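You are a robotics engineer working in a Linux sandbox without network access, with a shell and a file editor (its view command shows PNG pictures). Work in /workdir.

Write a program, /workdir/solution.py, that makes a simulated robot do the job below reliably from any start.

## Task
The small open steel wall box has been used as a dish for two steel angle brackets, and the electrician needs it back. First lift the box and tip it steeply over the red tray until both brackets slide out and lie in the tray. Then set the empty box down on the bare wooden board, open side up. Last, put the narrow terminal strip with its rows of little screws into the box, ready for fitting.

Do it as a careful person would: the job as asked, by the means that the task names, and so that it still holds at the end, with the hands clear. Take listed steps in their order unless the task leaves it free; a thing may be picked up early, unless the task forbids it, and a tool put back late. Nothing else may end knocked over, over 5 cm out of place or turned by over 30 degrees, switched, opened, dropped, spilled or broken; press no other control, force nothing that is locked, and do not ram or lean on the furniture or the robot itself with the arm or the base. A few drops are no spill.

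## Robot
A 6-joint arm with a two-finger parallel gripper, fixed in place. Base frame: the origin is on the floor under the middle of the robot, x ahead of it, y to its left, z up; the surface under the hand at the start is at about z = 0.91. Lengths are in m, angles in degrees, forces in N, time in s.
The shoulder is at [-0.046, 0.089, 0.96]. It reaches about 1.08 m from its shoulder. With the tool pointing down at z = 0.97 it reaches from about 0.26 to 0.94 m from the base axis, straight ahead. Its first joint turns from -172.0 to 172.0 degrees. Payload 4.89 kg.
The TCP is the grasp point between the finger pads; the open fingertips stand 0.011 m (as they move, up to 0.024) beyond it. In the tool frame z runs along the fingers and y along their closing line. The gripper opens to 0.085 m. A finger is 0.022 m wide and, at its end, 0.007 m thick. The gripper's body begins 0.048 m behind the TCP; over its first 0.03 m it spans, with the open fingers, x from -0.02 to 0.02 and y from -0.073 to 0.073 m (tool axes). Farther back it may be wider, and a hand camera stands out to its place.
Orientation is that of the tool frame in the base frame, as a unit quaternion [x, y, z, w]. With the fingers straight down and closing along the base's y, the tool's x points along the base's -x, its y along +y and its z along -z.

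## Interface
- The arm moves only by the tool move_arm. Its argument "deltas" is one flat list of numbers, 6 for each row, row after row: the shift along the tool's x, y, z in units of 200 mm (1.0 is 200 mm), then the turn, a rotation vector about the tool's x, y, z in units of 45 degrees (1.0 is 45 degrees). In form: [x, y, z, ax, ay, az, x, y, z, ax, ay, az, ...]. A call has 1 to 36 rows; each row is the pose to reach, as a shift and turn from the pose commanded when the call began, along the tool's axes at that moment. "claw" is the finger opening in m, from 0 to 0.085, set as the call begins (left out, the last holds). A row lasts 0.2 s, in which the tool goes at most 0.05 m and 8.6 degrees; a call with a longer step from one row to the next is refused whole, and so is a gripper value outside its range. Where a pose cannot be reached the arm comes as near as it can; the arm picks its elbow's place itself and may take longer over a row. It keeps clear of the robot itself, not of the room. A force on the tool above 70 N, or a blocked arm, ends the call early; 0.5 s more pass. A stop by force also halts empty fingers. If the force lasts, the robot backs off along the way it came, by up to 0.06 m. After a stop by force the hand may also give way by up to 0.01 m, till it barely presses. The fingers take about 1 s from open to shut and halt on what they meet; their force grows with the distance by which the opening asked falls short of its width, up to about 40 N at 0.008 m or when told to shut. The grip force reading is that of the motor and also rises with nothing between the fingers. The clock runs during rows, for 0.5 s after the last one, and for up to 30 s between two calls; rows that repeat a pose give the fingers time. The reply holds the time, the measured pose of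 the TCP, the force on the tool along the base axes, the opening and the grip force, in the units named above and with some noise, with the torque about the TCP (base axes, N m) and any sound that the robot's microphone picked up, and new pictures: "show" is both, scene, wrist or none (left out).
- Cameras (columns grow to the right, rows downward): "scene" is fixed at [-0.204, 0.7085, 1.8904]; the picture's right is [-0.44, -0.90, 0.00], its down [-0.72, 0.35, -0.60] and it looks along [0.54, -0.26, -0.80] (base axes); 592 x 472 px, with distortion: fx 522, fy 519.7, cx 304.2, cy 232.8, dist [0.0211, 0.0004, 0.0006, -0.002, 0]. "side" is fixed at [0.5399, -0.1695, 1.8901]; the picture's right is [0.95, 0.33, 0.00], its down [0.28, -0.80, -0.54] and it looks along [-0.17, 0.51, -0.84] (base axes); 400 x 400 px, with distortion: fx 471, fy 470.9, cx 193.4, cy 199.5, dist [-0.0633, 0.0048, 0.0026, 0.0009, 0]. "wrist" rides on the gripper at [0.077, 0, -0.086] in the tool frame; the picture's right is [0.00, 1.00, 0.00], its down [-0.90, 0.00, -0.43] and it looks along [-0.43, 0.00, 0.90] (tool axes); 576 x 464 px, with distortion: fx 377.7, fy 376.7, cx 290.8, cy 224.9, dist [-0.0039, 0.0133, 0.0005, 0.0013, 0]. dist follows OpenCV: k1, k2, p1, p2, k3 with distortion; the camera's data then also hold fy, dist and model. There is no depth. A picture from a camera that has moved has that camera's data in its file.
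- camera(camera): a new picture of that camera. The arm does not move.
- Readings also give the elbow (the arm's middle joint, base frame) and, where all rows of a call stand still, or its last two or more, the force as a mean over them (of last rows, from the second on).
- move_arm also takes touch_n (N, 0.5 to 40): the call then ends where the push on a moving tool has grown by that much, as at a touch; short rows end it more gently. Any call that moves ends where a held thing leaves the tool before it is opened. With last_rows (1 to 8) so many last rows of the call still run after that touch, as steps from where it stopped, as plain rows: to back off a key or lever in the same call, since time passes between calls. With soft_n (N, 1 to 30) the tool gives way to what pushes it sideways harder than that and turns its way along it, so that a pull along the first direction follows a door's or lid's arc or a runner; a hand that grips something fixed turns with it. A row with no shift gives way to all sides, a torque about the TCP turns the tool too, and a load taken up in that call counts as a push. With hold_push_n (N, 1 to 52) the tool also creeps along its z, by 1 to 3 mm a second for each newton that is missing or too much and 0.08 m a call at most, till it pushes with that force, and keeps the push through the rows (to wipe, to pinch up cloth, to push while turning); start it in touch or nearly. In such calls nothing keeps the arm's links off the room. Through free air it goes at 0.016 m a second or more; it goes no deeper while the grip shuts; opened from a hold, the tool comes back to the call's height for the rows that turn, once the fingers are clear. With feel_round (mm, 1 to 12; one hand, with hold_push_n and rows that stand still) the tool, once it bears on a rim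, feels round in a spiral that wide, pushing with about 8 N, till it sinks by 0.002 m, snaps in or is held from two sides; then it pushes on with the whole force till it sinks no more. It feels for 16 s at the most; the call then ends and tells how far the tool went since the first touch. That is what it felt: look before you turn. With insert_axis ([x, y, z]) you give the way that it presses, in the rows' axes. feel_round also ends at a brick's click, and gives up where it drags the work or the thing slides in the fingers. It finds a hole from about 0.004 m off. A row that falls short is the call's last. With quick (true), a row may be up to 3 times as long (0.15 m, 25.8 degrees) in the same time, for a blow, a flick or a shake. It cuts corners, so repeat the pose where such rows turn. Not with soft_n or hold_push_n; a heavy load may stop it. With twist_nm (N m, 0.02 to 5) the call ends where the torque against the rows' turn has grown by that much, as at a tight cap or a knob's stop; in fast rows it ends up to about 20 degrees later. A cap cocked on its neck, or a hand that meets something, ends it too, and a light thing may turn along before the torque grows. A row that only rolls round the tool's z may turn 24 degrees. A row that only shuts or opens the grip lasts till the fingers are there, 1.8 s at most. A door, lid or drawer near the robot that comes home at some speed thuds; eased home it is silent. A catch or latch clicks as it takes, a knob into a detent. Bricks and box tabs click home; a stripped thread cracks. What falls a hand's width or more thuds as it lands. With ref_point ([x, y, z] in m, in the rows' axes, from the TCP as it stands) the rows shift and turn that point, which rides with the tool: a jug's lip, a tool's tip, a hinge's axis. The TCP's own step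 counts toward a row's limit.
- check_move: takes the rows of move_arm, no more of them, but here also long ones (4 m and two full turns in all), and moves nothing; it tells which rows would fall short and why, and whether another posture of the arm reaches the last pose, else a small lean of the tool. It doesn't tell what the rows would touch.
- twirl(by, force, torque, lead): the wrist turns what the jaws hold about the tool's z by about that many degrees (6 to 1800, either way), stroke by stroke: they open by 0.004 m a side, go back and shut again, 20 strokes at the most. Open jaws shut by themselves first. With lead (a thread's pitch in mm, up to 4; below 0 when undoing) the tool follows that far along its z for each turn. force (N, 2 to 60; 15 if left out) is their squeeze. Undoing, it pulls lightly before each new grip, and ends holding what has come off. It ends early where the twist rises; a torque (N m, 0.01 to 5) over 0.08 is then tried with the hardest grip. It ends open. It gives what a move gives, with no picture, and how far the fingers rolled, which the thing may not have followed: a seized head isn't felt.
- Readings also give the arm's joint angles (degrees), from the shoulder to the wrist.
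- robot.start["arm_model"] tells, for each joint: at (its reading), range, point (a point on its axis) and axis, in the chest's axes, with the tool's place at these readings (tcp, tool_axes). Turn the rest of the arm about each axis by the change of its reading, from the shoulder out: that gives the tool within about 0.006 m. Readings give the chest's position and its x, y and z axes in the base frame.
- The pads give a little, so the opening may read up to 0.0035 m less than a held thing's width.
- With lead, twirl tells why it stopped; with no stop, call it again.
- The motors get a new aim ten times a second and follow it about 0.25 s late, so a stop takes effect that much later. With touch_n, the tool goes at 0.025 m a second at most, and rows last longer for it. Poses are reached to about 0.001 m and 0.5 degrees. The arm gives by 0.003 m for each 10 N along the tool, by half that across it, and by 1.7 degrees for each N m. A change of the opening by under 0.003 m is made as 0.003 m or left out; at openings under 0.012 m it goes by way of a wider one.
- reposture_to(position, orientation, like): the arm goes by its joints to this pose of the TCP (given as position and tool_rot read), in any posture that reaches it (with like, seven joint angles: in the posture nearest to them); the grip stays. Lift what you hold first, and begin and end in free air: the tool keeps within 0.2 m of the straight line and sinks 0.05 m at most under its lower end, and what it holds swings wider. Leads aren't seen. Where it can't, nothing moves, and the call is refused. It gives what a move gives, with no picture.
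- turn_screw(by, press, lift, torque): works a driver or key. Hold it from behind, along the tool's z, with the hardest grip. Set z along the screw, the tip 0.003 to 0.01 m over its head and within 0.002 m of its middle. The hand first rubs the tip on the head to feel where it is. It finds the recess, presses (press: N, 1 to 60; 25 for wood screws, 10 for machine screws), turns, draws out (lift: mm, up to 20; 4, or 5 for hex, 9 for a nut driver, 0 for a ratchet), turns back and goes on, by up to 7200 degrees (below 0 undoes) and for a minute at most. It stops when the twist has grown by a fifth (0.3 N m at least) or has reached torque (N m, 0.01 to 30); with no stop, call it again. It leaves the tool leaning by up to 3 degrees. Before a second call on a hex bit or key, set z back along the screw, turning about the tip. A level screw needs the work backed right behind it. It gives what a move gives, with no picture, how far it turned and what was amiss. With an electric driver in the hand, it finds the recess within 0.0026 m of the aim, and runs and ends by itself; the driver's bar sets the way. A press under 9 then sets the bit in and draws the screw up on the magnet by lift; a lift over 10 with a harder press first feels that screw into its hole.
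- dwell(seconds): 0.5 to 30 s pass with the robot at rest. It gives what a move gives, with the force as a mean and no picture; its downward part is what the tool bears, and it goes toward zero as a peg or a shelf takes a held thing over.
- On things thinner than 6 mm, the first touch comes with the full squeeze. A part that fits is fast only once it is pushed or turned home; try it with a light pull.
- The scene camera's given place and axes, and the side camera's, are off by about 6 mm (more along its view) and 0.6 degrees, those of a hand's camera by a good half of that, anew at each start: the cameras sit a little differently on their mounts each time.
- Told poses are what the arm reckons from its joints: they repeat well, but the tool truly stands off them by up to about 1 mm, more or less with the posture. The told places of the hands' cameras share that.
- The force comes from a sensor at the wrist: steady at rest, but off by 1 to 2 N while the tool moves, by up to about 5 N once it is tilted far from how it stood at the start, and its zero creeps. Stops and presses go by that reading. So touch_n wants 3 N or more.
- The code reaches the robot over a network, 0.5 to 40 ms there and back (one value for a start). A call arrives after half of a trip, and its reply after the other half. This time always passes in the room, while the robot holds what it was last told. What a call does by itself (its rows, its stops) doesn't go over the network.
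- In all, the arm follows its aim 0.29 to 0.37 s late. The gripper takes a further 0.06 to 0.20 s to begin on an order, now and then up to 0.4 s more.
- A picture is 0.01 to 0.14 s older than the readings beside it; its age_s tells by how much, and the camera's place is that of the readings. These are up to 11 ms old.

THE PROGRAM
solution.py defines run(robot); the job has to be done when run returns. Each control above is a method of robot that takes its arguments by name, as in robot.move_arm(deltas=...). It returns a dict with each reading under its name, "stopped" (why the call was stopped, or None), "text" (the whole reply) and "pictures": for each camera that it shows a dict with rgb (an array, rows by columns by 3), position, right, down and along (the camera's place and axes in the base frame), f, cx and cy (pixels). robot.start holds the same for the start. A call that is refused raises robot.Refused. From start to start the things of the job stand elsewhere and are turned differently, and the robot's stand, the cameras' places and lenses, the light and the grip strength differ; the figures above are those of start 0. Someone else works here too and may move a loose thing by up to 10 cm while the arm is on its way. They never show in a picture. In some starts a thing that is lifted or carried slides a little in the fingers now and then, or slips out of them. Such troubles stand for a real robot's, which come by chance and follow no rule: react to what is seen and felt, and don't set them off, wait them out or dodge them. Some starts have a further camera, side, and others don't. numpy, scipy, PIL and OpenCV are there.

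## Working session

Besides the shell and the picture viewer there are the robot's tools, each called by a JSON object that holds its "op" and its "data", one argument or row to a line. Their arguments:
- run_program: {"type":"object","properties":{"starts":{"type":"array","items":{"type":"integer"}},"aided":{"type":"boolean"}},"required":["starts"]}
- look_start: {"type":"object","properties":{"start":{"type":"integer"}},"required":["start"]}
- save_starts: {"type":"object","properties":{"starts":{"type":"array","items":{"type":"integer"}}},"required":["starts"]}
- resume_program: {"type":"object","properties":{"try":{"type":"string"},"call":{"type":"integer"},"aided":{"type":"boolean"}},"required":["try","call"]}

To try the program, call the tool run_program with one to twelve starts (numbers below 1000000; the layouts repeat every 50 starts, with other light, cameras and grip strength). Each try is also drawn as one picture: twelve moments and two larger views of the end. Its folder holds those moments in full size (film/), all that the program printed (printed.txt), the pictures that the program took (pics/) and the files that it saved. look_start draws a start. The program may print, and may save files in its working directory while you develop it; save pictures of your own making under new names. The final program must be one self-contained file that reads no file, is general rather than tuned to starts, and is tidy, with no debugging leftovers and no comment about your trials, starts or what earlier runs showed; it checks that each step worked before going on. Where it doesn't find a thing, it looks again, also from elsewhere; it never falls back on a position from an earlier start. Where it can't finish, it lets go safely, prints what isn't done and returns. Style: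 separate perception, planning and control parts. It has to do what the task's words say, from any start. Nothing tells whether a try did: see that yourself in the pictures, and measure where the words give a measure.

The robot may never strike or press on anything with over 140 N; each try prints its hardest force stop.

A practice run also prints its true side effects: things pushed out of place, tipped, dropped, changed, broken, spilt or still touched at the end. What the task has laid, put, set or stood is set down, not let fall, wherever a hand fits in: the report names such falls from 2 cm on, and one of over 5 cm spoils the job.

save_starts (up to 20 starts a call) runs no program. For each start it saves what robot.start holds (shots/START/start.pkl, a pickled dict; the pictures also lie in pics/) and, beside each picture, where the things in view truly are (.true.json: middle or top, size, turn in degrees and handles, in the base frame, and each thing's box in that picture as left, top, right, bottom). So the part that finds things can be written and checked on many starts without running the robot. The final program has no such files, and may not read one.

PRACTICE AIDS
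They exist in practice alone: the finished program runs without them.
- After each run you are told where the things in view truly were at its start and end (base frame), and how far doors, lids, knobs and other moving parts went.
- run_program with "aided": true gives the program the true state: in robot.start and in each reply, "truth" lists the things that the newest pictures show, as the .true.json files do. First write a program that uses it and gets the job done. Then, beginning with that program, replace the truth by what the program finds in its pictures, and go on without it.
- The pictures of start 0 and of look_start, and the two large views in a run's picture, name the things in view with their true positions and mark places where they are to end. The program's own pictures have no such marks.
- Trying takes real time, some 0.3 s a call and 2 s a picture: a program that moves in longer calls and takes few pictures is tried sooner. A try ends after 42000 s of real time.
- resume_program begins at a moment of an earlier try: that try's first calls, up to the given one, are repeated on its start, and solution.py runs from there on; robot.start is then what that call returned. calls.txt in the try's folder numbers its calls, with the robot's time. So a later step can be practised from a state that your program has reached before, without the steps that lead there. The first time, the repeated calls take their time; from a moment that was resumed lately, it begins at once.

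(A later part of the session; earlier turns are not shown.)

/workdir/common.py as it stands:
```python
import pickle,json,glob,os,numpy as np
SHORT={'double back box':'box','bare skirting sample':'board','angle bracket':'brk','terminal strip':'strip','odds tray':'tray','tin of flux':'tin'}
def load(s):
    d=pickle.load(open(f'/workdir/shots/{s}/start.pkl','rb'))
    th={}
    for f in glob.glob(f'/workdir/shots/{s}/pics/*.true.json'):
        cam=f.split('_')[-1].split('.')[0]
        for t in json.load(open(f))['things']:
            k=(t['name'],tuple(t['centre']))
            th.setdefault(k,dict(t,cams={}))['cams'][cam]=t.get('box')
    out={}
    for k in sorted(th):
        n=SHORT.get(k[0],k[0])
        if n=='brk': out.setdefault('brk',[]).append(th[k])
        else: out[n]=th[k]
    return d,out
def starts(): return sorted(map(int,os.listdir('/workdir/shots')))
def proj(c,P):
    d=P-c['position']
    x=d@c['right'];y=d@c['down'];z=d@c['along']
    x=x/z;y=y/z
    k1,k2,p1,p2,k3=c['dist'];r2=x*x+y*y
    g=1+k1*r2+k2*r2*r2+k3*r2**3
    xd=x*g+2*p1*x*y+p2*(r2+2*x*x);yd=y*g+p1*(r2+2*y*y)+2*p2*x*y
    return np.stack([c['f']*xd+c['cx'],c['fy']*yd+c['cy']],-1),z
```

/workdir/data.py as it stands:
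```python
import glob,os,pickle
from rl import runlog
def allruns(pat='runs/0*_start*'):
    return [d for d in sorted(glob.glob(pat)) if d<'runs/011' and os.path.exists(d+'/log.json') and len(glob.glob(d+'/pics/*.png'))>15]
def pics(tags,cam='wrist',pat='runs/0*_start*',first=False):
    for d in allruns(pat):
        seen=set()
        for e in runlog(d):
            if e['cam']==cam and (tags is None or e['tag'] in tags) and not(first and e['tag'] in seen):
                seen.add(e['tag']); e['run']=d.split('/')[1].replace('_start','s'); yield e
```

```bash
cd /workdir && cat src/3_planning.py
```

```text
# ======================================================================================================================
# Planning
# ======================================================================================================================

LINK_MARGIN = 0.006  # kept round the arm's links on top of any clearance asked for
CEILING = 1.39  # underside of the wall cupboards, which begin this far from the arm's base:
CEILING_FROM = 0.62
CAMERA_AT = np.array([0.077, 0, -0.086])  # in the tool frame
HOVER = 0.05  # height above a grasp or a release at which the last look is taken
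PINCH = 0.002  # height of the fingertips over the strip's underside


class Load:
    """A thing in the hand, with its pose in the tool frame."""

    def __init__(self, name, pose):
        self.name, self.pose = name, pose

    def balls(self):
        length, width, height = SIZE[self.name]
        radius = 0.003
        rings = [rectangle(length - 2 * radius, width - 2 * radius, z) for z in (radius, height - radius)]
        points = apply(self.pose, np.vstack([along_ring(ring, 0.016) for ring in rings]))
        return np.column_stack([points, np.full(len(points), radius + 0.001)])


def spread_of(things):
    """The corners of all the things."""
    return np.vstack([apply(pose, corners(name)) for name, pose in things.items()])


class Room:
    """Obstacles: the counter, the cupboards over it, the wall behind it and the things as blocks."""

    def __init__(self, things, base, without=(), full_box=False):
        self.base, self.blocks = base, []
        for name, pose in things.items():
            if name in without:
                continue
            if name not in ("tray", "box"):
                self._add(pose, SIZE[name])
                continue
            self._add_walls(name, pose, 0.012 if name == "tray" else 0.002)
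            if "floors" not in without:
                self._add(pose, (*SIZE[name][:2], FLOOR))
        if full_box and "box" in things and "box" not in without:
            self._add(things["box"], (0.1, 0.04, 0.044))
        self.normals, self.wall = np.eye(3)[:1], np.inf
        if "board" in things:  # the wall may stand right behind the hindmost thing, turned either way
            self.normals = turn(Z, bearing(things["board"][:3, 3] - base) + np.arange(-30, 31, 7.5))[:, :3, 0]
            self.wall = np.max(spread_of(things) @ self.normals.T, 0)

    def _add(self, pose, size):
        self.blocks.append((inverse(pose @ shift(z=size[2] / 2)), np.array(size) / 2))

    def _add_walls(self, name, pose, wall):
        length, width, height = SIZE[name]
        for side in (-1, 1):
            self._add(pose @ shift(x=side * (length - wall) / 2), (wall, width, height))
            self._add(pose @ shift(y=side * (width - wall) / 2), (length, wall, height))

    def gap(self, centres, radii, near_counter=False):
        """Least distance from each set of balls (..., n, 3) to an obstacle; near_counter allows touching the counter."""
        gap = np.maximum(CEILING - centres[..., 2], CEILING_FROM - np.linalg.norm(centres[..., :2] - self.base[:2], axis=-1))
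        height = centres[..., 2] - COUNTER
        gap = np.minimum(gap, np.where(near_counter & (height > radii - 0.002), np.inf, height))
        gap = np.minimum(gap, np.min(self.wall - centres @ self.normals.T, -1))
        for to_block, half in self.blocks:
            out = np.abs(centres @ to_block[:3, :3].T + to_block[:3, 3]) - half
            gap = np.minimum(gap, np.linalg.norm(np.maximum(out, 0), axis=-1) + np.minimum(out.max(-1), 0))
        return np.min(gap - radii, -1)


def shortfall(gap, wanted):
    """Cost of having less clearance than wanted; infinite where there is none."""
    return np.where(gap > 0, (np.maximum(wanted - gap, 0) / wanted) ** 2, np.inf)


def ranked(cost):
    """Indices of the feasible candidates, cheapest first."""
    return [i for i in np.argsort(cost, kind="stable") if np.isfinite(cost[i])]


class Planner:
    """Chooses poses and paths that are in reach and clear of the things, whose poses it is given in a dict."""

    def __init__(self, arm, things):
        self.arm, self.things = arm, things
        self.box_full = True

    def room(self, without=(), **elsewhere):
        return Room({**self.things, **elsewhere}, self.arm.base, without, self.box_full)

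    def clearance(self, poses, room, opening, load=None, near_counter=False):
        """Clearance of arm, hand and load at each tool pose; minus infinity out of reach."""
        flat = poses.reshape(-1, 4, 4)
        gap = np.full(len(flat), -np.inf)
        balls = hand_balls(opening) if load is None else np.vstack([hand_balls(opening), load.balls()])
        reachable = np.flatnonzero(self.arm.reaches(flat))
        for part in np.array_split(reachable, len(reachable) // 500 + 1):
            links, radii = self.arm.link_balls(flat[part])
            of_hand = room.gap(apply(flat[part], balls[:, :3]), balls[:, 3], near_counter)
            gap[part] = np.minimum(of_hand, room.gap(links, radii + LINK_MARGIN))
        return gap.reshape(poses.shape[:-2])

    def drawn_back(self, pose, rise):
        """The pose raised, and drawn toward the base as far as is needed to stay in reach."""
        flat = pose.reshape(-1, 4, 4)
        inward = self.arm.base[:2] - flat[:, :2, 3]
        inward /= np.linalg.norm(inward, axis=-1, keepdims=True)
        back = np.arange(0, 0.15, 0.004)[:, None]
        tries = shift(back * inward[:, 0], back * inward[:, 1], rise) @ flat
        side = np.sign(self.arm.posture(flat)[:, 5])
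        posture = self.arm.posture(tries)
        over = (np.sign(posture[..., 5]) != side) & (np.abs(posture[..., 5]) > 150)
        posture[..., 5] = np.clip(posture[..., 5] + 360 * side * over, *(self.arm.limits[5] + (0.2, -0.2)))
        tries = self.arm.pose(posture)
        return tries[np.argmax(self.arm.reaches(tries), 0), np.arange(len(flat))].reshape(pose.shape)

    def descent(self, poses):
        """For each pose, some poses on the way down to it."""
        return np.stack([self.drawn_back(poses, rise) for rise in (HOVER, 0.03, 0.015)] + [poses], -3)

    def between(self, start, goal, count=24):
        """Poses on the straight line between the two poses' postures."""
        return self.arm.pose(np.linspace(self.arm.posture(start), self.arm.posture(goal), count))

    def spills(self, poses, load):
        """Whether these tool poses tilt a full box too far."""
        full = self.box_full and load is not None and load.name == "box"
        return tilt_of(poses @ load.pose) > 22 if full else np.zeros(poses.shape[:-2], bool)

    def routes(self, start, goal, opening, load):
        """Paths from start to goal, the lowest clear one first."""
        room = self.room(without=[load.name] if load else [])
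        paths = [self.between(start, goal, 48)]
        for top in max(start[2, 3], goal[2, 3]) + np.array([0.0, 0.025, 0.055, 0.095, 0.135]):
            a, b = (self.drawn_back(pose, top - pose[2, 3]) for pose in (start, goal))
            paths.append(np.vstack([self.between(start, a, 8), self.between(a, b, 32), self.between(b, goal, 8)]))
        costs = []
        for path in paths:
            gap = self.clearance(path, room, opening, load)
            gap = gap[np.argmax(np.isfinite(gap)):]  # the start itself may lie just outside the limits
            clear = np.all(gap > min(0.003, gap[0] - 0.001, gap[-1] - 0.001)) and not self.spills(path[12:], load).any()
            ramp = np.linspace(-0.002, 0.15, len(gap))
            wanted = np.minimum(0.025 if load else 0.015, np.minimum(gap[0] + ramp, gap[-1] + ramp[::-1]))
            costs.append(max(np.max(wanted - gap), 0.0) if clear else np.inf)
        return [paths[i] for i in ranked(costs)]

    def lookouts(self, heading):
        """High poses near the base, clear of anything on the counter, that scan it from the heading outward."""
        near, far = (0.33, 0.40, -30.0), (0.40, 0.28, -55.0)
        poses = []
        for i, veer in enumerate((0, 20, -20, -42, 42, 64, -64)):
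            for reach, rise, pitch in (near, far)[::-1 if i % 2 else 1]:
                poses.append(self.arm.pose(np.array([heading + veer - 12, reach, rise, pitch, 90.0, 170.0])))
        return [pose for pose in poses if self.arm.reaches(pose)]

    def sweep(self, heading, start):
        """Points that cover the counter in front of the wall, in the order of their distance from start."""
        reach, veer = grid((0.56, 0.74, 0.92), np.arange(-45, 46, 18))
        points = (standing(*self.arm.base[:2], COUNTER, heading + veer) @ shift(reach))[:, :3, 3]
        room = self.room()
        points = points[np.min(room.wall - points @ room.normals.T, -1) > -0.1]
        return points[np.argsort(np.linalg.norm(points - start, axis=1))]

    def views(self, target, now, distance, load=None):
        """Tool poses from which the hand's camera sees the target past the fingers and any load, best first."""
        held = load.name if load else None
        beside = (-0.48, 0.48) if held == "box" else (0.0,)
        veer, lean, scale, aside = grid(np.arange(-40, 41, 10), (20, 30, 40, 50), (1, 1.15, 1.3, 0.85), beside)
        poses = turn(Z, bearing(target - self.arm.base) + veer) @ leaning(lean)
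        sight = np.column_stack(np.broadcast_arrays(-0.18 if held == "strip" else -0.36, aside, 0.93))
        reach = CAMERA_AT + distance * scale[:, None] * sight
        poses[:, :3, 3] = target - np.einsum("nij,nj->ni", poses[:, :3, :3], reach)
        gap = self.clearance(poses, self.room(without=[held]), WIDE_OPEN, load)
        spin = np.abs(self.arm.posture(poses)[:, 5] - self.arm.posture(now)[5])
        cost = 2 * shortfall(gap - 0.015, 0.03) + 2 * np.abs(scale - 1) + np.abs(lean - 28) / 60 + np.abs(veer) / 150
        return [poses[i] for i in ranked(np.where(self.spills(poses, load), np.inf, cost + spin / 200))]

    def parking(self, load, now):
        """Tool poses that stand the load near where it was taken, with room for a leaning grasp, best first."""
        x, y, yaw = grid(np.arange(-0.24, 0.241, 0.015), np.arange(-0.24, 0.241, 0.015), np.arange(-45, 46, 15))
        centre = self.things[load.name][:3, 3]
        spots = standing(centre[0] + x, centre[1] + y, COUNTER, bearing(centre - self.arm.base) + yaw)
        hull = cv2.convexHull(spread_of(self.things)[:, :2].astype(np.float32))
        on_counter = np.array([cv2.pointPolygonTest(hull, tuple(map(float, s[:2, 3])), True) > 0.03 for s in spots])
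        room = self.room(without=[load.name])
        regrasp = self.arm.eased(spots @ shift(-0.03, 0, 0.025) @ leaning(45.0))
        gap = self.clearance(regrasp, room, WIDE_OPEN, near_counter=True)
        poses = spots @ inverse(load.pose)
        gap = np.minimum(gap, self.clearance(poses, room, WIDE_OPEN, load, near_counter=True))
        spin = np.abs(self.arm.posture(poses)[:, 5] - self.arm.posture(now)[5])
        cost = 3 * shortfall(gap, 0.015) + 10 * np.hypot(x, y) + np.abs(yaw) / 100 + spin / 80
        return [poses[i] for i in ranked(np.where(on_counter, cost, np.inf))]

    # ---- the box

    def box_grasps(self, box, any_hold=False):
        """Grasps across the box's width as (pose, opening), best first.

        A leaning hand near one end leaves the box's mouth free for tipping. any_hold only has to lift it.
        """
        box = outward(box, self.arm.base)
        if any_hold:
            lean, back, depth = grid(np.arange(-25, 66, 10), np.arange(-4, 5) * 0.0125, (0.027, 0.022, 0.017, 0.012))
        else:
            lean, back, depth = grid((45,), (0.04, 0.03, 0.02, 0.01), (0.027, 0.022, 0.017))
        dip = fingertip(SIZE["box"][1]) * np.cos(np.radians(lean)) + 0.011 * np.abs(np.sin(np.radians(lean)))
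        height = SIZE["box"][2] - depth + dip
        poses = self.arm.eased(box @ shift(-back, 0, height) @ leaning(lean))
        room = self.room(without=["box"], box=box)
        gap = self.clearance(self.descent(poses), room, WIDE_OPEN).min(1)
        cost = 2 * shortfall(gap - 0.001, 0.008) + np.abs(lean - 25) / 40 + np.abs(back - 0.03) * 20 + (0.027 - depth) * 80
        return [(poses[i], WIDE_OPEN) for i in ranked(cost)]

    def pours(self, load, now, tilt):
        """Paths that roll the level box over the tray till its far end hangs down, then tip it on, best first.

        Each is a pair of pose arrays: the roll and the tip. The roll leads away from the last joint's nearer stop.
        """
        side = np.sign(self.arm.posture(now)[5])
        tray = self.things["tray"]
        hand = inverse(load.pose)
        lean = np.degrees(np.arctan2(hand[0, 2], -hand[2, 2]))
        rolled, tipped = np.linspace(0, 1, 13), np.linspace(0, 1, 9)
        roll = np.concatenate([rolled, np.ones(9)])
        sunk = np.concatenate([np.zeros(13), np.minimum(1, 3 * tipped)])
        leans = np.concatenate([lean + (92 - 2 * lean) * rolled, 92 - lean + (tilt - 92) * np.maximum(0, 1.5 * tipped - 0.5)])
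        options = grid(np.arange(-45, 46, 7.5), (0.04, 0.025, 0.01, -0.01, -0.03), (0.046, 0.056, 0.068, 0.085))
        veer, ahead, height = (a[:, None] for a in options)
        heading = bearing(tray[:3, 3] - self.arm.base) + veer
        poses = turn(Z, heading) @ leaning(leans) @ turn(Z, -side * 180 * roll)
        box = poses @ load.pose
        length, _, depth = SIZE["box"]
        spout = np.outer(np.sin(roll * np.pi / 2), (length / 2, 0, depth))
        spout = np.einsum("cnij,nj->cni", box[..., :3, :3], spout) + box[..., :3, 3]
        lowest = apply(box, corners("box"))[..., 2].min(-1)
        above = np.maximum(height, SIZE["tray"][2] + 0.018)
        forward = ahead - 0.04 * (1 - sunk) * np.where(ahead < 0.04, 1, 0.5)
        poses[..., 0, 3] = tray[0, 3] + forward * np.cos(np.radians(heading)) - spout[..., 0]
        poses[..., 1, 3] = tray[1, 3] + forward * np.sin(np.radians(heading)) - spout[..., 1]
        poses[..., 2, 3] = tray[2, 3] + above + (height - above) * sunk - lowest
        gap = self.clearance(poses, self.room(without=["box"]), SIZE["box"][1], load).min(1)
        last_joint = self.arm.posture(poses)[..., 5]
        steady = (np.abs(np.diff(last_joint, axis=1)).max(1) < 45) & (last_joint[:, 0] * side > 0)
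        veer, ahead, height = options
        # The brackets run out toward the hand: there has to be tray on that side of the spout.
        direction = np.abs(turn(Z, heading[:, 0] - yaw_of(tray))[:, :2, 0]) + 1e-6
        run = ahead + np.min((SIZE["tray"][:2] / 2 - 0.008) / direction, 1)
        cost = 3 * shortfall(gap - 0.002, 0.012) + 4 * shortfall(run - 0.06, 0.08) + 25 * height + np.abs(veer) / 200
        return [(poses[i, :13], poses[i, 12:]) for i in ranked(np.where(steady, cost, np.inf))]

    def box_places(self, load):
        """Tool poses that stand the box squarely on the board where the strip can still be laid in, best first."""
        board = self.things["board"]
        heading = bearing(board[:3, 3] - self.arm.base)
        square = wrap(yaw_of(board) - heading, 180)
        veers = np.concatenate([np.arange(-90, 91, 4), [square, square - 180 * np.sign(square)]])
        veer, near = grid(veers, np.arange(0, 0.031, 0.003))
        centre = board @ shift(z=SIZE["board"][2])
        inward = -near * np.array([np.cos(np.radians(heading)), np.sin(np.radians(heading))])[:, None]
        spots = standing(centre[0, 3] + inward[0], centre[1, 3] + inward[1], centre[2, 3], heading + veer)
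        poses = spots @ inverse(load.pose)
        room = self.room(without=["box", "board"])
        gap = self.clearance(self.descent(poses), room, WIDE_OPEN, load).min(1)
        half = SIZE["box"][:2] / 2
        sole = np.column_stack([*grid(np.linspace(-half[0], half[0], 23), np.linspace(-half[1], half[1], 13)), np.zeros(299)])
        over = np.abs(apply(inverse(centre) @ spots, sole)[..., :2]) - SIZE["board"][:2] / 2 + 0.004
        overhang = np.mean(np.clip(over.max(-1) / 0.006, 0, 1), -1)
        lay = spots[:, None] @ shift(-0.016, 0, FLOOR + 0.027) @ leaning(np.array([25.0, 35.0, 45.0, 50.0]))
        lay_gap = self.clearance(lay, room, 0.03).max(1)
        cost = 0.5 * shortfall(gap - 0.001, 0.007) + shortfall(lay_gap, 0.008) + 4 * overhang + 40 * near
        cost += np.abs(veer) / 600 + np.abs(wrap(veer - square, 180)) / 300
        return [poses[i] for i in ranked(cost)]

    # ---- the strip

    def strip_places(self, load, slants=(0, -6, 6, -12, 12)):
        """Tool poses that lay the held strip along the middle of the box's floor, best first, and their costs."""
        end, askew, near, slant = grid((0, 180), (0, -3, 3, -6, 6, -10, 10), (0, 0.004, 0.008), slants)
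        height = FLOOR + np.abs(np.sin(np.radians(slant))) * SIZE["strip"][0] / 2
        poses = self.things["box"] @ turn(Z, end) @ standing(-near, 0, height, askew) @ turn(Y, slant) @ inverse(load.pose)
        gap = self.clearance(self.descent(poses), self.room(without=["strip", "floors"]), SIZE["strip"][1] + 0.007).min(1)
        cost = shortfall(gap, 0.008) + np.abs(askew) / 10 + 60 * near + np.abs(slant) / 6
        return [(poses[i], cost[i]) for i in ranked(cost)]

    def strip_grasps(self, strip):
        """Grasps across the strip as (pose, opening), best first. Those that can also lay it in the box come first."""
        room = self.room(without=["strip", "floors"])
        tip, found = fingertip(SIZE["strip"][1]), []
        end, bank, shy = grid((0, 180), (0, -10, 10), (0, 0.003))
        for lean, ahead in itertools.product((25.0, 35.0, 45.0, 50.0, 10.0, 0.0, 60.0, 70.0), np.arange(-4, 5) * 0.01):
            sine, cosine = np.sin(np.radians(lean)), np.cos(np.radians(lean))
            hold = shift(ahead - tip * sine + 0.011 * cosine, 0, tip * cosine + 0.011 * sine) @ leaning(lean)
            places = self.strip_places(Load("strip", inverse(shift(z=PINCH) @ hold)), slants=(0,))
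            poses = self.arm.eased(strip @ standing(0, 0, PINCH + shy + np.abs(bank) / 5000, end) @ turn(X, bank) @ hold)
            cost = abs(lean - 30) / 100 + (ahead / 0.025) ** 2 + np.abs(bank) / 4 + shy * 1500
            if places:
                cost += places[0][1] + np.abs(self.arm.posture(poses)[:, 5] - self.arm.posture(places[0][0])[5]) / 900
            else:
                cost += 10
            # Nothing else may come between the fingers as they shut.
            gap = np.min([self.clearance(poses, room, opening, near_counter=True) for opening in (0.016, 0.023)], 0)
            gap = np.where(gap > 0, gap + 0.004, gap)
            for opening in (0.029, 0.036, 0.044):
                gap = np.minimum(gap, self.clearance(self.descent(poses), room, opening, near_counter=True).min(1))
                total = cost + 2 * shortfall(gap, 0.01) + (0.044 - opening) * 40
                found += [(total[i], poses[i], opening) for i in ranked(total)]
        return [item[1:] for item in sorted(found, key=lambda item: item[0])]
```

```bash
cd /workdir && cat src/4_control.py src/5_job.py
```

```text
# ======================================================================================================================
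# Control
# ======================================================================================================================


class Dropped(Failure):
    """The held thing has left the fingers, at about this pose."""

    weight = 1

    def __init__(self, name, pose):
        super().__init__(f"the {name} slipped out of the fingers")
        self.name, self.pose = name, pose


class Blocked(Failure):
    """A move did not get to its end."""


class Hand:
    """Moves the tool along paths of poses and works the gripper."""

    MAX_ROWS = 36

    def __init__(self, robot):
        self.robot = robot
        self.reply = robot.start
        self.aim = self.pose  # the commanded pose, from which a call's rows count
        self.load = None

    @property
    def pose(self):
        pose = shift(*self.reply["position"])
        pose[:3, :3] = Rotation.from_quat(self.reply["tool_rot"]).as_matrix()
        return pose

    @property
    def opening(self):
        return self.reply["opening"]

    def holds(self, name):
        """Whether the shut fingers stand as far apart as the named thing is thick, whichever way up it lies."""
        return not self._has_lost(name) and self.opening < 1.1 * SIZE[name][1]

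    def _has_lost(self, name):
        return self.opening < SIZE[name][1] - 0.0085

    def _deltas(self, poses):
        local = inverse(self.aim) @ poses
        turns = Rotation.from_matrix(local[:, :3, :3]).as_rotvec(degrees=True)
        for i in range(1, len(turns)):  # carries on past half a turn instead of jumping back
            if np.linalg.norm(turns[i] - turns[i - 1]) > 180:
                turns[i] *= 1 - 360 / np.linalg.norm(turns[i])
        return np.column_stack([local[:, :3, 3] / 0.2, turns / 45]).ravel().tolist()

    def _rows(self, path, step, angle):
        """The path from the commanded pose on, cut into even rows."""
        path = np.vstack([self.aim[None], path])
        length, turned = apart(path[:-1], path[1:])
        way = np.concatenate([[0], np.cumsum(np.maximum(length / step, turned / angle) + 1e-6)])
        at = np.interp(np.linspace(0, way[-1], int(np.ceil(way[-1])) + 1)[1:], way, np.arange(len(path)))
        index = np.minimum(at.astype(int), len(path) - 2)
        share = (at - index)[:, None]
        a, b = path[index], path[index + 1]
        start = Rotation.from_matrix(a[:, :3, :3])
        swing = (start.inv() * Rotation.from_matrix(b[:, :3, :3])).as_rotvec()
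        rows = shift(*(a[:, :3, 3] + share * (b - a)[:, :3, 3]).T)
        rows[:, :3, :3] = (start * Rotation.from_rotvec(share * swing)).as_matrix()
        return rows

    def can_follow(self, path):
        """Asks the robot whether it gets along the path without meeting its limits or itself."""
        rows = self._rows(path, 0.04, 12.0)
        rows = rows[np.unique(np.linspace(0, len(rows) - 1, self.MAX_ROWS).round().astype(int))]
        try:
            return "fall short" not in self.robot.check_move(deltas=self._deltas(rows))["text"]
        except self.robot.Refused:
            return True

    def _call(self, rows, **options):
        """One call of move_arm; tells whether it got to its last row."""
        try:
            self.reply = self.robot.move_arm(deltas=self._deltas(rows), **options)
        except self.robot.Refused as refusal:
            raise Blocked(f"a move was refused ({refusal})") from refusal
        stop = self.reply["stopped"] or ""
        distance, angle = apart(self.pose, rows[-1])
        arrived = not stop and distance < 0.004 + 0.015 * apart(self.aim, rows[-1])[0] and angle < 2
        self.aim = self.pose
        if arrived:
            self.aim[:3, :3] = rows[-1, :3, :3]
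        elif "lies on the row's line" in stop:
            self.aim[:3, :3] = rows[np.argmin(apart(rows, self.aim)[0]), :3, :3]
        if self.load and ("left the tool" in stop or self._has_lost(self.load.name)):
            load, self.load = self.load, None
            raise Dropped(load.name, self.pose @ load.pose)
        return arrived

    def follow(self, path, step=0.03, angle=6.0):
        """Goes along a path through free air."""
        rows = self._rows(np.reshape(path, (-1, 4, 4)), step, angle)
        for part in np.array_split(rows, -(-len(rows) // self.MAX_ROWS)):
            if not self._call(part):
                raise Blocked(f"the arm stopped short: {self.reply['stopped'] or 'out of reach'}")

    def feel(self, path, step=0.004, force=4.0):
        """Goes slowly along a short path; tells whether it ended at a touch."""
        rows = self._rows(np.reshape(path, (-1, 4, 4)), step, 2.0)
        for part in np.array_split(rows, -(-len(rows) // self.MAX_ROWS)):
            if not self._call(part, touch_n=force):
                return True
        return False

    def grip(self, opening):
        """Sets the fingers and waits till they are there."""
        travel = abs(self.opening - opening)
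        if travel > 0.002:
            self._call(np.array([self.aim] * (3 + int(travel / 0.017))), claw=float(opening))

    def wait(self, seconds):
        self._call(np.array([self.aim] * round(seconds / 0.2)))

    def picture(self):
        return self.robot.camera(camera="wrist")["pictures"]["wrist"]


# ======================================================================================================================
# The job
# ======================================================================================================================

VIEWING_DISTANCE = {"box": 0.27, "tray": 0.35, "board": 0.29, "strip": 0.26}
TRIES = 5  # of one approach
PATIENCE = 20  # for the setbacks of the whole job, by their weights


class NoWay(Failure):
    """None of the planned moves can be made."""


class Lost(Failure):
    """A thing is not found anywhere."""

    weight = 8


class OffBoard(Failure):
    """The box has to be stood on the board once more."""


def has_moved(before, after, slack=1.0):
    distance, angle = apart(before, after)
    return distance > 0.005 * slack or angle > 4 * slack


class Job:
    """The steps of the job, each with its checks, built from looking, picking and putting."""

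    def __init__(self, robot):
        self.things = {}
        self.arm, self.hand, self.eyes = Arm(robot.start), Hand(robot), Eyes(self.things)
        self.planner = Planner(self.arm, self.things)
        self.heading = bearing(View(robot.start["pictures"]["scene"]).gaze(COUNTER) - self.arm.base)
        self.view = None  # the newest one

    # ---- moving and looking

    def go(self, plans, path_of=np.array):
        """Goes to the beginning of the first plan whose path the arm can follow, and gives that plan."""
        for plan in plans[:25]:
            path = path_of(plan).reshape(-1, 4, 4)
            for route in self.planner.routes(self.hand.aim, path[0], self.hand.opening, self.hand.load)[:3]:
                if self.hand.can_follow(np.vstack([route, path])):
                    self.hand.follow(route)
                    return plan
        raise NoWay("there is no clear way for the arm")

    def look(self):
        """Takes a picture, and measures in it how the load now lies in the fingers."""
        tool, load = self.hand.pose, self.hand.load
        self.view = self.eyes.view(self.hand.picture(), tool, self.hand.opening)
        if load:
            held = self.eyes.in_hand(self.view, load.name, tool, load.pose)
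            if held is not None:
                load.pose = squared(held)
            self.view.hide(apply(tool @ load.pose, corners(load.name) * 1.05))

    def look_from(self, poses):
        """Takes a picture from the first of the poses that the arm can get to; tells whether there was one."""
        try:
            self.go(poses)
        except NoWay:
            return False
        if not self.hand.load:
            self.hand.grip(WIDE_OPEN)
        self.look()
        return True

    def look_at(self, point, distance):
        distance *= 1.3 if self.hand.load else 1.0
        return self.look_from(self.planner.views(point, self.hand.aim, distance, self.hand.load))

    def sees(self, name):
        """Whether the newest picture shows where the thing is. Past a load, a part of it in its place will do."""
        return self.eyes.find(self.view, name) or (self.hand.load is not None and self.eyes.confirm(self.view, name))

    def survey(self):
        """Scans the counter from high up until it knows roughly where everything is."""
        for lookout in self.planner.lookouts(self.heading):
            missing = [name for name in LEAST_SHARE if name not in self.things]
            if missing and self.look_from([lookout]):
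                for name in missing:
                    self.eyes.find(self.view, name, roughly=True)

    def inspect(self, name):
        """Looks at a thing's place, if need be from several distances; tells whether its pose is now known."""
        for farther in (1.0, 1.35, 0.85):
            if self.look_at(self.things[name][:3, 3], farther * VIEWING_DISTANCE[name]):
                if self.sees(name):
                    return True
                self.eyes.find(self.view, name, roughly=True)
        return False

    def locate(self, name):
        """Takes a close look at a thing. Where it is not, searches the counter from near, then from high up."""
        if name in self.things and self.inspect(name):
            return
        points = self.planner.sweep(self.heading, self.things.get(name, self.hand.aim)[:3, 3]) if "board" in self.things else []
        near = (self.look_at(point, 0.3) for point in points)
        high = (self.look_from([lookout]) for lookout in self.planner.lookouts(self.heading))
        for looked in itertools.chain(near, high):
            if looked and self.eyes.find(self.view, name, roughly=True) and self.inspect(name):
                return
        raise Lost(f"the {name} is nowhere to be seen")

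    # ---- picking and putting

    def pick(self, name, grasps_for):
        """Takes a located thing with the best of the grasps that the function gives for its pose, and lifts it."""
        for slack in np.linspace(1, 3, TRIES):
            planned = self.things[name]
            grasps = grasps_for(planned)
            if not grasps:
                raise Failure(f"there is no room for the hand at the {name}")
            self.hand.grip(grasps[0][1])
            grasp, opening = self.go(grasps, lambda plan: self.planner.descent(plan[0]))
            self.hand.grip(opening)
            self.look()
            if self.eyes.recheck(self.view, name):
                if has_moved(planned, self.things[name], slack):
                    continue
                if self.close_on(name, self.arm.eased(self.things[name] @ inverse(planned) @ grasp)):
                    return
            self.locate(name)
        raise Failure(f"the fingers did not get hold of the {name}")

    def close_on(self, name, grasp):
        """From over the grasp goes down, shuts the fingers if the thing is between them, and rises again."""
        descent, opening = self.planner.descent(grasp), self.hand.opening
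        self.hand.feel(descent)
        expected = forward(inverse(self.hand.pose) @ self.things[name])
        if apart(self.hand.pose, grasp)[0] < 0.004 and (name in self.eyes.fallen or self.is_in_reach(name, expected)):
            self.hand.grip(0.0)
            if self.hand.holds(name):
                self.hand.load = Load(name, squared(expected))
                self.hand.follow(self.planner.drawn_back(grasp, HOVER + 0.02), step=0.015)
                return True
            self.hand.grip(opening)
        self.hand.follow(descent[0], step=0.015)
        return False

    def is_in_reach(self, name, expected):
        """Whether a new picture shows the thing between the open fingers, at about this pose in the tool frame."""
        self.look()
        seen = self.eyes.in_hand(self.view, name, self.hand.pose, expected)
        return seen is not None and apart(seen, expected)[0] < 0.015

    def carry(self, plans_for, path_of, target, located=False):
        """Brings the load to the beginning of the best plan, until it and the target are where that plan has them."""
        load = self.hand.load
        for slack in np.linspace(1, 3, TRIES):
            held, there = load.pose, self.things.get(target)
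            plan = self.go(plans_for(load), path_of)
            self.look()
            if target and not (self.sees(target) or located):
                self.locate(target)
                located = True
            elif not has_moved(held, load.pose, slack) and not (target and has_moved(there, self.things[target])):
                return plan
        raise Failure(f"the {load.name} does not stay put in the fingers")

    def put(self, places_for, bearer=None, located=False):
        """Sets the load down by touch at the best of the tool poses that the function gives for it, and lets go."""
        load = self.hand.load
        place = self.carry(places_for, self.planner.descent, bearer, located)
        descent, below = self.planner.descent(place), shift(z=-0.012) @ place
        touched = self.hand.feel(np.vstack([descent[:3], below[None]]), step=0.003)
        if touched and self.hand.pose[2, 3] > place[2, 3] + 0.003:  # a jolt can pass for a touch
            touched = self.hand.feel(below, step=0.002)
        if touched and self.hand.pose[2, 3] < place[2, 3] + 0.012:
            self.let_go()
        self.hand.follow([pose for pose in descent[2::-1] if pose[2, 3] > self.hand.pose[2, 3] - 0.01], step=0.012)
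        if self.hand.load:
            raise Failure(f"the {load.name} did not come to rest at the height expected")

    def park(self):
        """Sets the load down on the counter, so that it can be taken afresh."""
        self.put(lambda load: self.planner.parking(load, self.hand.aim))

    def let_go(self):
        load, self.hand.load = self.hand.load, None
        self.expect(load.name, self.hand.pose @ load.pose)
        self.hand.grip(min(self.hand.opening + (0.008 if load.name == "strip" else 0.02), WIDE_OPEN))

    def expect(self, name, pose):
        """Takes it, until it is seen, that a thing has come to rest under this pose."""
        self.things[name] = standing(*pose[:2, 3], self.eyes.bearer(name, pose)[1], yaw_of(pose))

    def take_box(self):
        """Takes the box with a leaning hand; where there is no room for that, stands it at a freer place first."""
        self.locate("box")
        if not self.planner.box_grasps(self.things["box"]):
            self.pick("box", lambda box: self.planner.box_grasps(box, any_hold=True))
            self.park()
            self.locate("box")
        self.pick("box", self.planner.box_grasps)

    # ---- the steps

    def empty_box(self):
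        self.locate("board")
        self.locate("tray")
        self.take_box()
        for tilt in (118.0, 135.0, 150.0):
            roll, tip = self.carry(lambda load: self.planner.pours(load, self.hand.aim, tilt), np.vstack, "tray")
            self.hand.follow(roll, step=0.02)
            self.hand.follow(tip, step=0.008, angle=2.0)
            self.hand.wait(0.6)
            self.hand.follow(np.vstack([tip[::-1], roll[::-1]]), step=0.02)
            self.look()
            if looks_empty(self.view.unmasked(), self.hand.pose @ self.hand.load.pose):
                self.planner.box_full = False
                return
        raise Failure("the brackets did not come out of the box")

    def stand_box(self):
        if not self.hand.load:
            self.take_box()
        self.locate("board")
        self.put(self.planner.box_places, "board", located=True)
        self.check_box()

    def check_box(self):
        self.locate("box")
        if not lies_within(self.things["box"], self.things["board"], "board", margin=0.015):
            raise OffBoard("the box does not stand on the board")

    def lay_strip(self):
        self.locate("strip")
        strip = self.things["strip"]
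        if not self.strip_is_in() or (tilt_of(strip) > 10 and self.planner.strip_grasps(strip)):
            self.pick("strip", self.planner.strip_grasps)
            self.put(lambda load: [pose for pose, _ in self.planner.strip_places(load)], "box")
        self.check_box()
        if not self.sees("strip"):
            self.locate("strip")
        if not self.strip_is_in():
            raise Failure("the strip does not lie in the box")

    def strip_is_in(self):
        ends = self.things["strip"] @ shift(np.array([-0.5, 0.5]) * SIZE["strip"][0])
        return lies_within(ends, self.things["box"], "box").all()

    def check_tray(self):
        """Looks for both brackets in the tray, from several distances if one hides the other."""
        self.locate("tray")
        most = count_brackets(self.view, self.things["tray"])
        for farther in (0.8, 1.3):
            if most < 2 and self.look_at(self.things["tray"][:3, 3], farther * VIEWING_DISTANCE["tray"]) and self.sees("tray"):
                most = max(most, count_brackets(self.view, self.things["tray"]))
        if most == 0:
            raise Lost("no bracket is to be seen in the tray")
        if most == 1:
            print("The tray shows one heap of steel; the two brackets could not be told apart in it.")

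    def stand_clear(self):
        """Sets down what is still in the hand, if need be on what is right under it, and moves the hand up and away."""
        if self.hand.load:
            with contextlib.suppress(Failure):
                self.park()
        if self.hand.load:
            with contextlib.suppress(Dropped):
                self.hand.feel(shift(z=COUNTER - self.hand.aim[2, 3]) @ self.hand.aim)
                self.let_go()
        with contextlib.suppress(Failure):
            self.go([self.planner.drawn_back(self.hand.aim, rise) for rise in (0.06, 0.03, 0.0)])

    def run(self):
        steps = {
            self.survey: "find the things",
            self.empty_box: "tip the brackets into the tray",
            self.stand_box: "stand the box on the board",
            self.lay_strip: "lay the strip in the box",
            self.check_tray: "make sure of the brackets in the tray",
        }
        undone, patience, failed = list(steps), PATIENCE, False
        while undone and patience > 0:
            try:
                if failed and self.hand.load:
                    self.park()
                undone[0]()
                undone, failed = undone[1:], False
            except Failure as failure:
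                print(f"Setback while trying to {steps[undone[0]]}: {failure}.")
                patience, failed = patience - failure.weight, True
                if isinstance(failure, Dropped):
                    self.expect(failure.name, failure.pose)
                    self.eyes.note_fall(failure.name)
                if isinstance(failure, OffBoard) and self.stand_box not in undone:
                    undone.insert(0, self.stand_box)
        if undone:
            print("Not done:", "; ".join(steps[step] for step in undone))
            self.stand_clear()


def run(robot):
    Job(robot).run()
```

```bash
cd /workdir && cat devtail.py droptail3.py judge.py tr.sh lib.py sub.py; ls runs | tail -20
```

```text
import json as _json, sys as _sys, time as _time, traceback as _tb
class _Logged:
    def __init__(s,r):
        s.r=r; s.start=r.start; s.Refused=r.Refused; s.n=0; s.log=[]; s.f=open('trace.txt','w'); s.t=_time.process_time(); s.note('start',r.start,{},'')
    def note(s,name,rep,kw,tag):
        if name=='check_move':
            if 'fall short' in rep['text']: s.f.write(f"#{s.n} {tag} CHECK {rep['text'][:200]!r}\n")
        elif name=='camera': s.f.write(f"#{s.n} {tag} picture\n")
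        else: s.f.write(f"#{s.n} {tag} t={rep.get('clock')} cpu={_time.process_time()-s.t:.0f} p={rep.get('position')} op={rep.get('opening')} F={rep.get('force')} { {k:v for k,v in kw.items() if k!='deltas'} or ''} {(rep.get('stopped') or '')[:60]} {rep.get('sound','')}\n")
        s.f.flush()
        s.log.append(dict(n=s.n,tag=tag,name=name,rep={k:v for k,v in rep.items() if k!='pictures'},cams=list(rep.get('pictures') or {})))
        _json.dump(s.log,open('log.json','w'))
    def __getattr__(s,name):
        def f(**kw):
            tag='/'.join(x.name for x in _tb.extract_stack() if hasattr(Job,x.name) and x.name not in('run','look','look_from','__init__'))
            rep=getattr(s.r,name)(**kw); s.n+=1; s.note(name,rep,kw,tag); return rep
        return f
def run(robot):
    R=_Logged(robot); np.set_printoptions(precision=4,suppress=True,linewidth=200)
    def traced(cls,meth,show):
        orig=getattr(cls,meth)
        def f(*a,**k):
            r=orig(*a,**k); R.f.write('     '+meth+' '+show(r,*a,**k)+'\n'); return r
        setattr(cls,meth,f)
    P=lambda p:'None' if p is None else f"{p[:3,3]} yaw {yaw_of(p):.1f} tilt {tilt_of(p):.1f}"
    traced(Eyes,'find',lambda r,s,v,n,roughly=False:f"{n} {'rough ' if roughly else ''}{P(s.things[n]) if r else 'no'}")
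    traced(Eyes,'recheck',lambda r,s,v,n:f"{n} {P(s.things[n]) if r else 'False'}")
    traced(Eyes,'confirm',lambda r,s,v,n:f"{n} {r}")
    traced(Eyes,'in_hand',lambda r,s,v,n,t,h:f"{n} {'None' if r is None else ((inverse(h)@r)[:3,3]*1000).round(1).tolist()+[round(float(apart(h,squared(r))[1]),1)]}")
    Job(R).run()

_run=run
def run(robot):
    rng=np.random.default_rng(SEED+int(abs(robot.start['position'][0])*1e4)+int(robot.start['pictures']['wrist']['f']*100)); left=[3]
    call=Hand._call
    def dropping(H,rows,**o):
        import traceback
        names=[f.name for f in traceback.extract_stack()]
        if H.load and H.load.name=='box' and left[0] and 'go' in names and not o and len(rows)>2 and rng.random()<.6:
            left[0]-=1; k=rng.integers(1,len(rows)); call(H,rows[:k]); load,H.load=H.load,None; at=H.pose@load.pose
            H.grip(.085); H.wait(.6)
            T=H.robot.camera(camera='scene')['truth']+H.robot.camera(camera='wrist')['truth']
            print('from',at[:3,3].round(2),[n for n in names if n in('empty_box','stand_box','locate','carry','park')],[(t['centre'],t.get('tilt')) for t in T if 'box' in t['name']][:1])
            raise Dropped('box',at)
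        return call(H,rows,**o)
    Hand._call=dropping
    _run(robot)
"""summary of traces: python judge.py 013"""
import sys,glob,re
for d in sorted(glob.glob(f'runs/{sys.argv[1]}_*')):
    t=open(d+'/trace.txt').read().split('\n'); odd=[]; tag=''
    for l in t:
        if l.startswith('#'): tag=' '.join(l.split()[:2])
        if 'CHECK' in l or 'in_hand' in l and 'None' in l or 'confirm' in l and 'False' in l or 'left the' in l or 'blocked' in l: odd.append(tag+':'+(l.strip()[:28] if l[0]!='#' else 'CHECK' if 'CHECK' in l else 'STOP'))
        m=re.search(r'in_hand (\w+) \[(.*)\]',l)
        if m and (max(abs(float(x)) for x in m[2].split(',')[:3])>5 or float(m[2].split(',')[3])>6): odd.append(tag.split()[0]+f' slid {m[1]} [{m[2]}]')
        if re.search(r'find \w+ no',l) and 'locate' in tag: odd.append(tag.split()[0]+l[4:])
    print(d[9:],'; '.join(odd)[:900])
#!/bin/sh
# condensed trace: tr.sh dir from to
awk -v a=$2 -v b=$3 '/^#/{n=substr($1,2)+0} n>=a&&n<=b' runs/$1/trace.txt | sed -e 's/lay_strip\///; s/locate\/inspect\/look_at/insp/; s/ cpu=[0-9]*//; s/ t=[0-9.]*//' | awk '/picture$/{printf "%s",$0; next}{print}' | sed 's/  */ /g' | cut -c1-${4:-150}
exec(open('/workdir/ptest.py').read())
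from mont import mont
ims=[]
def draw(v,pat,p,crop=110):
    K=3; im=cv2.resize(np.clip(v.picture['rgb'][:,:,::-1]*1.3,0,255).astype(np.uint8),None,fx=K,fy=K,interpolation=cv2.INTER_CUBIC)
    im[cv2.resize(v.hidden,None,fx=K,fy=K)>0,0]=160
    for P,c in((pat.high,(0,255,0)),(pat.low,(255,0,255))):
        for uv in (v.project(apply(p,P))+.5)*K: cv2.circle(im,tuple(uv.astype(int).tolist()),2,c,-1)
    c=((v.project(p[:3,3]))*K).astype(int); h=crop*K; w=int(h*1.25); im=cv2.copyMakeBorder(im,h,h,w,w,0); return im[max(c[1],0):c[1]+2*h,max(c[0],0):c[0]+2*w]
def get(d,n): return [e for e in runlog(d) if e['n']==n][0]

def views(d):
    E=Eyes({})
    for e in runlog(d):
        if e['cam']=='wrist' and e['n']>0: yield e,E.view(e['pic'],e['pose'],e['opening'])
def sub(path,pairs):
    s=open(path).read()
    for a,b in pairs:
        assert s.count(a)==1,(path,a,s.count(a))
        s=s.replace(a,b)
    open(path,'w').write(s)
def between(path,a,b,new):
    s=open(path).read(); i=s.index(a); j=s.index(b,i) if b else len(s)
    open(path,'w').write(s[:i]+new+s[j:])
023_start63
023_start66
024_start12
024_start153
024_start170
024_start171
024_start172
024_start173
024_start174
024_start175
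024_start176
024_start177
024_start178
024_start179
025_start68
025_start69
025_start70
025_start71
025_start72
025_start73
```

```bash
cd /workdir && grep -l "left the" runs/*/trace.txt | while read f; do grep "left the" $f | sed "s|^|$(dirname $f | sed 's|runs/||') |" | cut -c1-170; done | head -70; cat ptest.py | head -60
```

```text
014_start153 #63 lay_strip/put/carry/go t=115.3 cpu=11 p=[0.7147, 0.6217, 1.074] op=0.0 F=[-0.1, 1.4, -1.6]  stopped in row 30: the held thing left the tool; the command 
018_start52 #53 go t=78.0 cpu=7 p=[0.4152, 0.6297, 1.005] op=0.0 F=[-1.6, -0.8, 0.3]  stopped in row 11: the held thing left the tool; the command 
019_start12 #74 lay_strip/pick/close_on t=126.2 cpu=22 p=[0.6639, 0.4011, 1.007] op=0.0 F=[-0.2, -0.8, -0.4]  stopped in row 5: the held thing left the tool; the commande
019_start12 #87 lay_strip/pick/close_on t=162.6 cpu=29 p=[0.6619, 0.4363, 0.9982] op=0.0 F=[-0.2, 0.4, -0.6]  stopped in row 5: the held thing left the tool; the commande
019_start12 #101 lay_strip/put/carry/go t=186.2 cpu=31 p=[0.6899, 0.5747, 1.0697] op=0.0 F=[-1.3, -0.5, 0.4]  stopped in row 22: the held thing left the tool; the command
019_start153 #60 lay_strip/put/carry/go t=106.6 cpu=11 p=[0.6654, 0.5313, 1.0581] op=0.0 F=[0.1, 0.3, -1.4]  stopped in row 6: the held thing left the tool; the commande 
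019_start153 #72 lay_strip/pick/close_on t=128.8 cpu=17 p=[0.6625, 0.5224, 1.0063] op=0.0 F=[0.5, -0.7, -1.5]  stopped in row 5: the held thing left the tool; the command
019_start153 #91 stand_clear/put/carry/go t=173.6 cpu=26 p=[0.7105, 0.6133, 1.0404] op=0.0 F=[0.6, 1.6, -0.8]  stopped in row 5: the held thing left the tool; the command
019_start19 #35 empty_box/take_box/pick/close_on t=56.6 cpu=12 p=[0.4138, 0.5761, 0.9917] op=0.0496 F=[3.5, -0.7, -4.5]  stopped in row 5: the held thing left the tool; t
019_start19 #52 empty_box/take_box/pick/close_on t=79.5 cpu=13 p=[0.4133, 0.5759, 1.0038] op=0.0483 F=[2.9, -0.8, -4.9]  stopped in row 5: the held thing left the tool; t
019_start7 #76 lay_strip/put/carry/go t=113.9 cpu=18 p=[0.6585, 0.7225, 1.0338] op=0.0 F=[-1.6, 0.3, 2.1]  stopped in row 8: the held thing left the tool; the commande 
020_start58 #31 empty_box/take_box/pick/close_on t=45.2 cpu=12 p=[0.4069, -0.2935, 1.0041] op=0.0562 F=[2.0, 1.8, -1.3]  stopped in row 5: the held thing left the tool; t
021_start52 #66 lay_strip/go t=108.3 cpu=12 p=[0.5911, 0.4491, 1.0344] op=0.0 F=[0.3, 0.0, -0.3]  stopped in row 4: the held thing left the tool; the commande 
021_start52 #78 lay_strip/pick/close_on t=143.0 cpu=25 p=[0.5675, 0.418, 1.0075] op=0.0 F=[0.4, 0.2, 0.2]  stopped in row 5: the held thing left the tool; the commande 
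021_start74 #90 lay_strip/pick/close_on t=214.9 cpu=87 p=[0.5588, 0.4734, 1.007] op=0.0 F=[0.1, -1.0, 0.2]  stopped in row 5: the held thing left the tool; the commande 
022_start52 #70 lay_strip/pick/close_on t=110.7 cpu=14 p=[0.5659, 0.4133, 1.0073] op=0.0 F=[-0.5, -0.4, 0.0]  stopped in row 5: the held thing left the tool; the commande
022_start75 #69 lay_strip/pick/close_on t=109.4 cpu=17 p=[0.6709, 0.4025, 1.0055] op=0.0 F=[-1.7, 1.7, 1.1]  stopped in row 5: the held thing left the tool; the commande 
023_start63 #84 lay_strip/pick/close_on t=151.6 cpu=21 p=[0.7223, 0.4735, 1.0054] op=0.0 F=[1.3, -0.7, 1.0]  stopped in row 5: the held thing left the tool; the commande 
024_start12 #34 empty_box/take_box/pick/close_on t=44.3 cpu=12 p=[0.5033, 0.4865, 1.0041] op=0.0392 F=[-0.8, 0.0, -0.6]  stopped in row 5: the held thing left the tool; t
024_start153 #60 lay_strip/put/carry/go t=111.2 cpu=14 p=[0.6828, 0.5593, 1.0487] op=0.0 F=[0.1, 0.5, -1.8]  stopped in row 13: the held thing left the tool; the command 
024_start173 #22 empty_box/take_box/pick/close_on t=29.1 cpu=5 p=[0.4313, 0.5591, 1.0038] op=0.0632 F=[2.6, -1.6, -2.2]  stopped in row 5: the held thing left the tool; t
024_start173 #41 empty_box/carry/go t=52.8 cpu=7 p=[0.4149, 0.6144, 1.0366] op=0.0044 F=[1.5, -1.8, -1.4]  stopped in row 4: the held thing left the tool; the commande 
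024_start177 #43 stand_box/put/carry/go t=84.6 cpu=13 p=[0.6657, 0.6938, 1.0386] op=0.004 F=[-1.7, -0.6, -1.4]  stopped in row 7: the held thing left the tool; the comman
024_start177 #56 stand_box/locate/inspect/look_at/go t=102.7 cpu=15 p=[0.5154, 0.737, 1.1253] op=0.0343 F=[-1.1, -0.9, -2.0]  stopped in row 6: the held thing left the to
024_start177 #69 stand_box/locate/inspect/look_at/go t=120.5 cpu=16 p=[0.5144, 0.737, 1.1259] op=0.0525 F=[-1.9, -0.9, -1.8]  stopped in row 5: the held thing left the to
import sys,time,warnings
from data import *
from common import SHORT
for f in ('1_geometry','2_perception'): exec(open(f'src/{f}.py').read())
np.set_printoptions(precision=1,suppress=True,linewidth=200)
def tpose(e,name,tilt=3):
    for t in e['truth'] or []:
        if SHORT.get(t['name'])==name and t.get('tilt',0)<tilt: return standing(*t['centre'][:2],t['centre'][2]-SIZE[name][2]/2,t['yaw'])
MOUNT=pickle.load(open('/workdir/mounts2.pkl','rb')) if os.path.exists('/workdir/mounts2.pkl') else {}
def mkview(d,e):
    v=View(e['pic'],e['pose'][:3,:3]@MOUNT[d])
    for b in finger_blocks(e['opening']): v.hide(apply(e['pose'],b))
    return v
```

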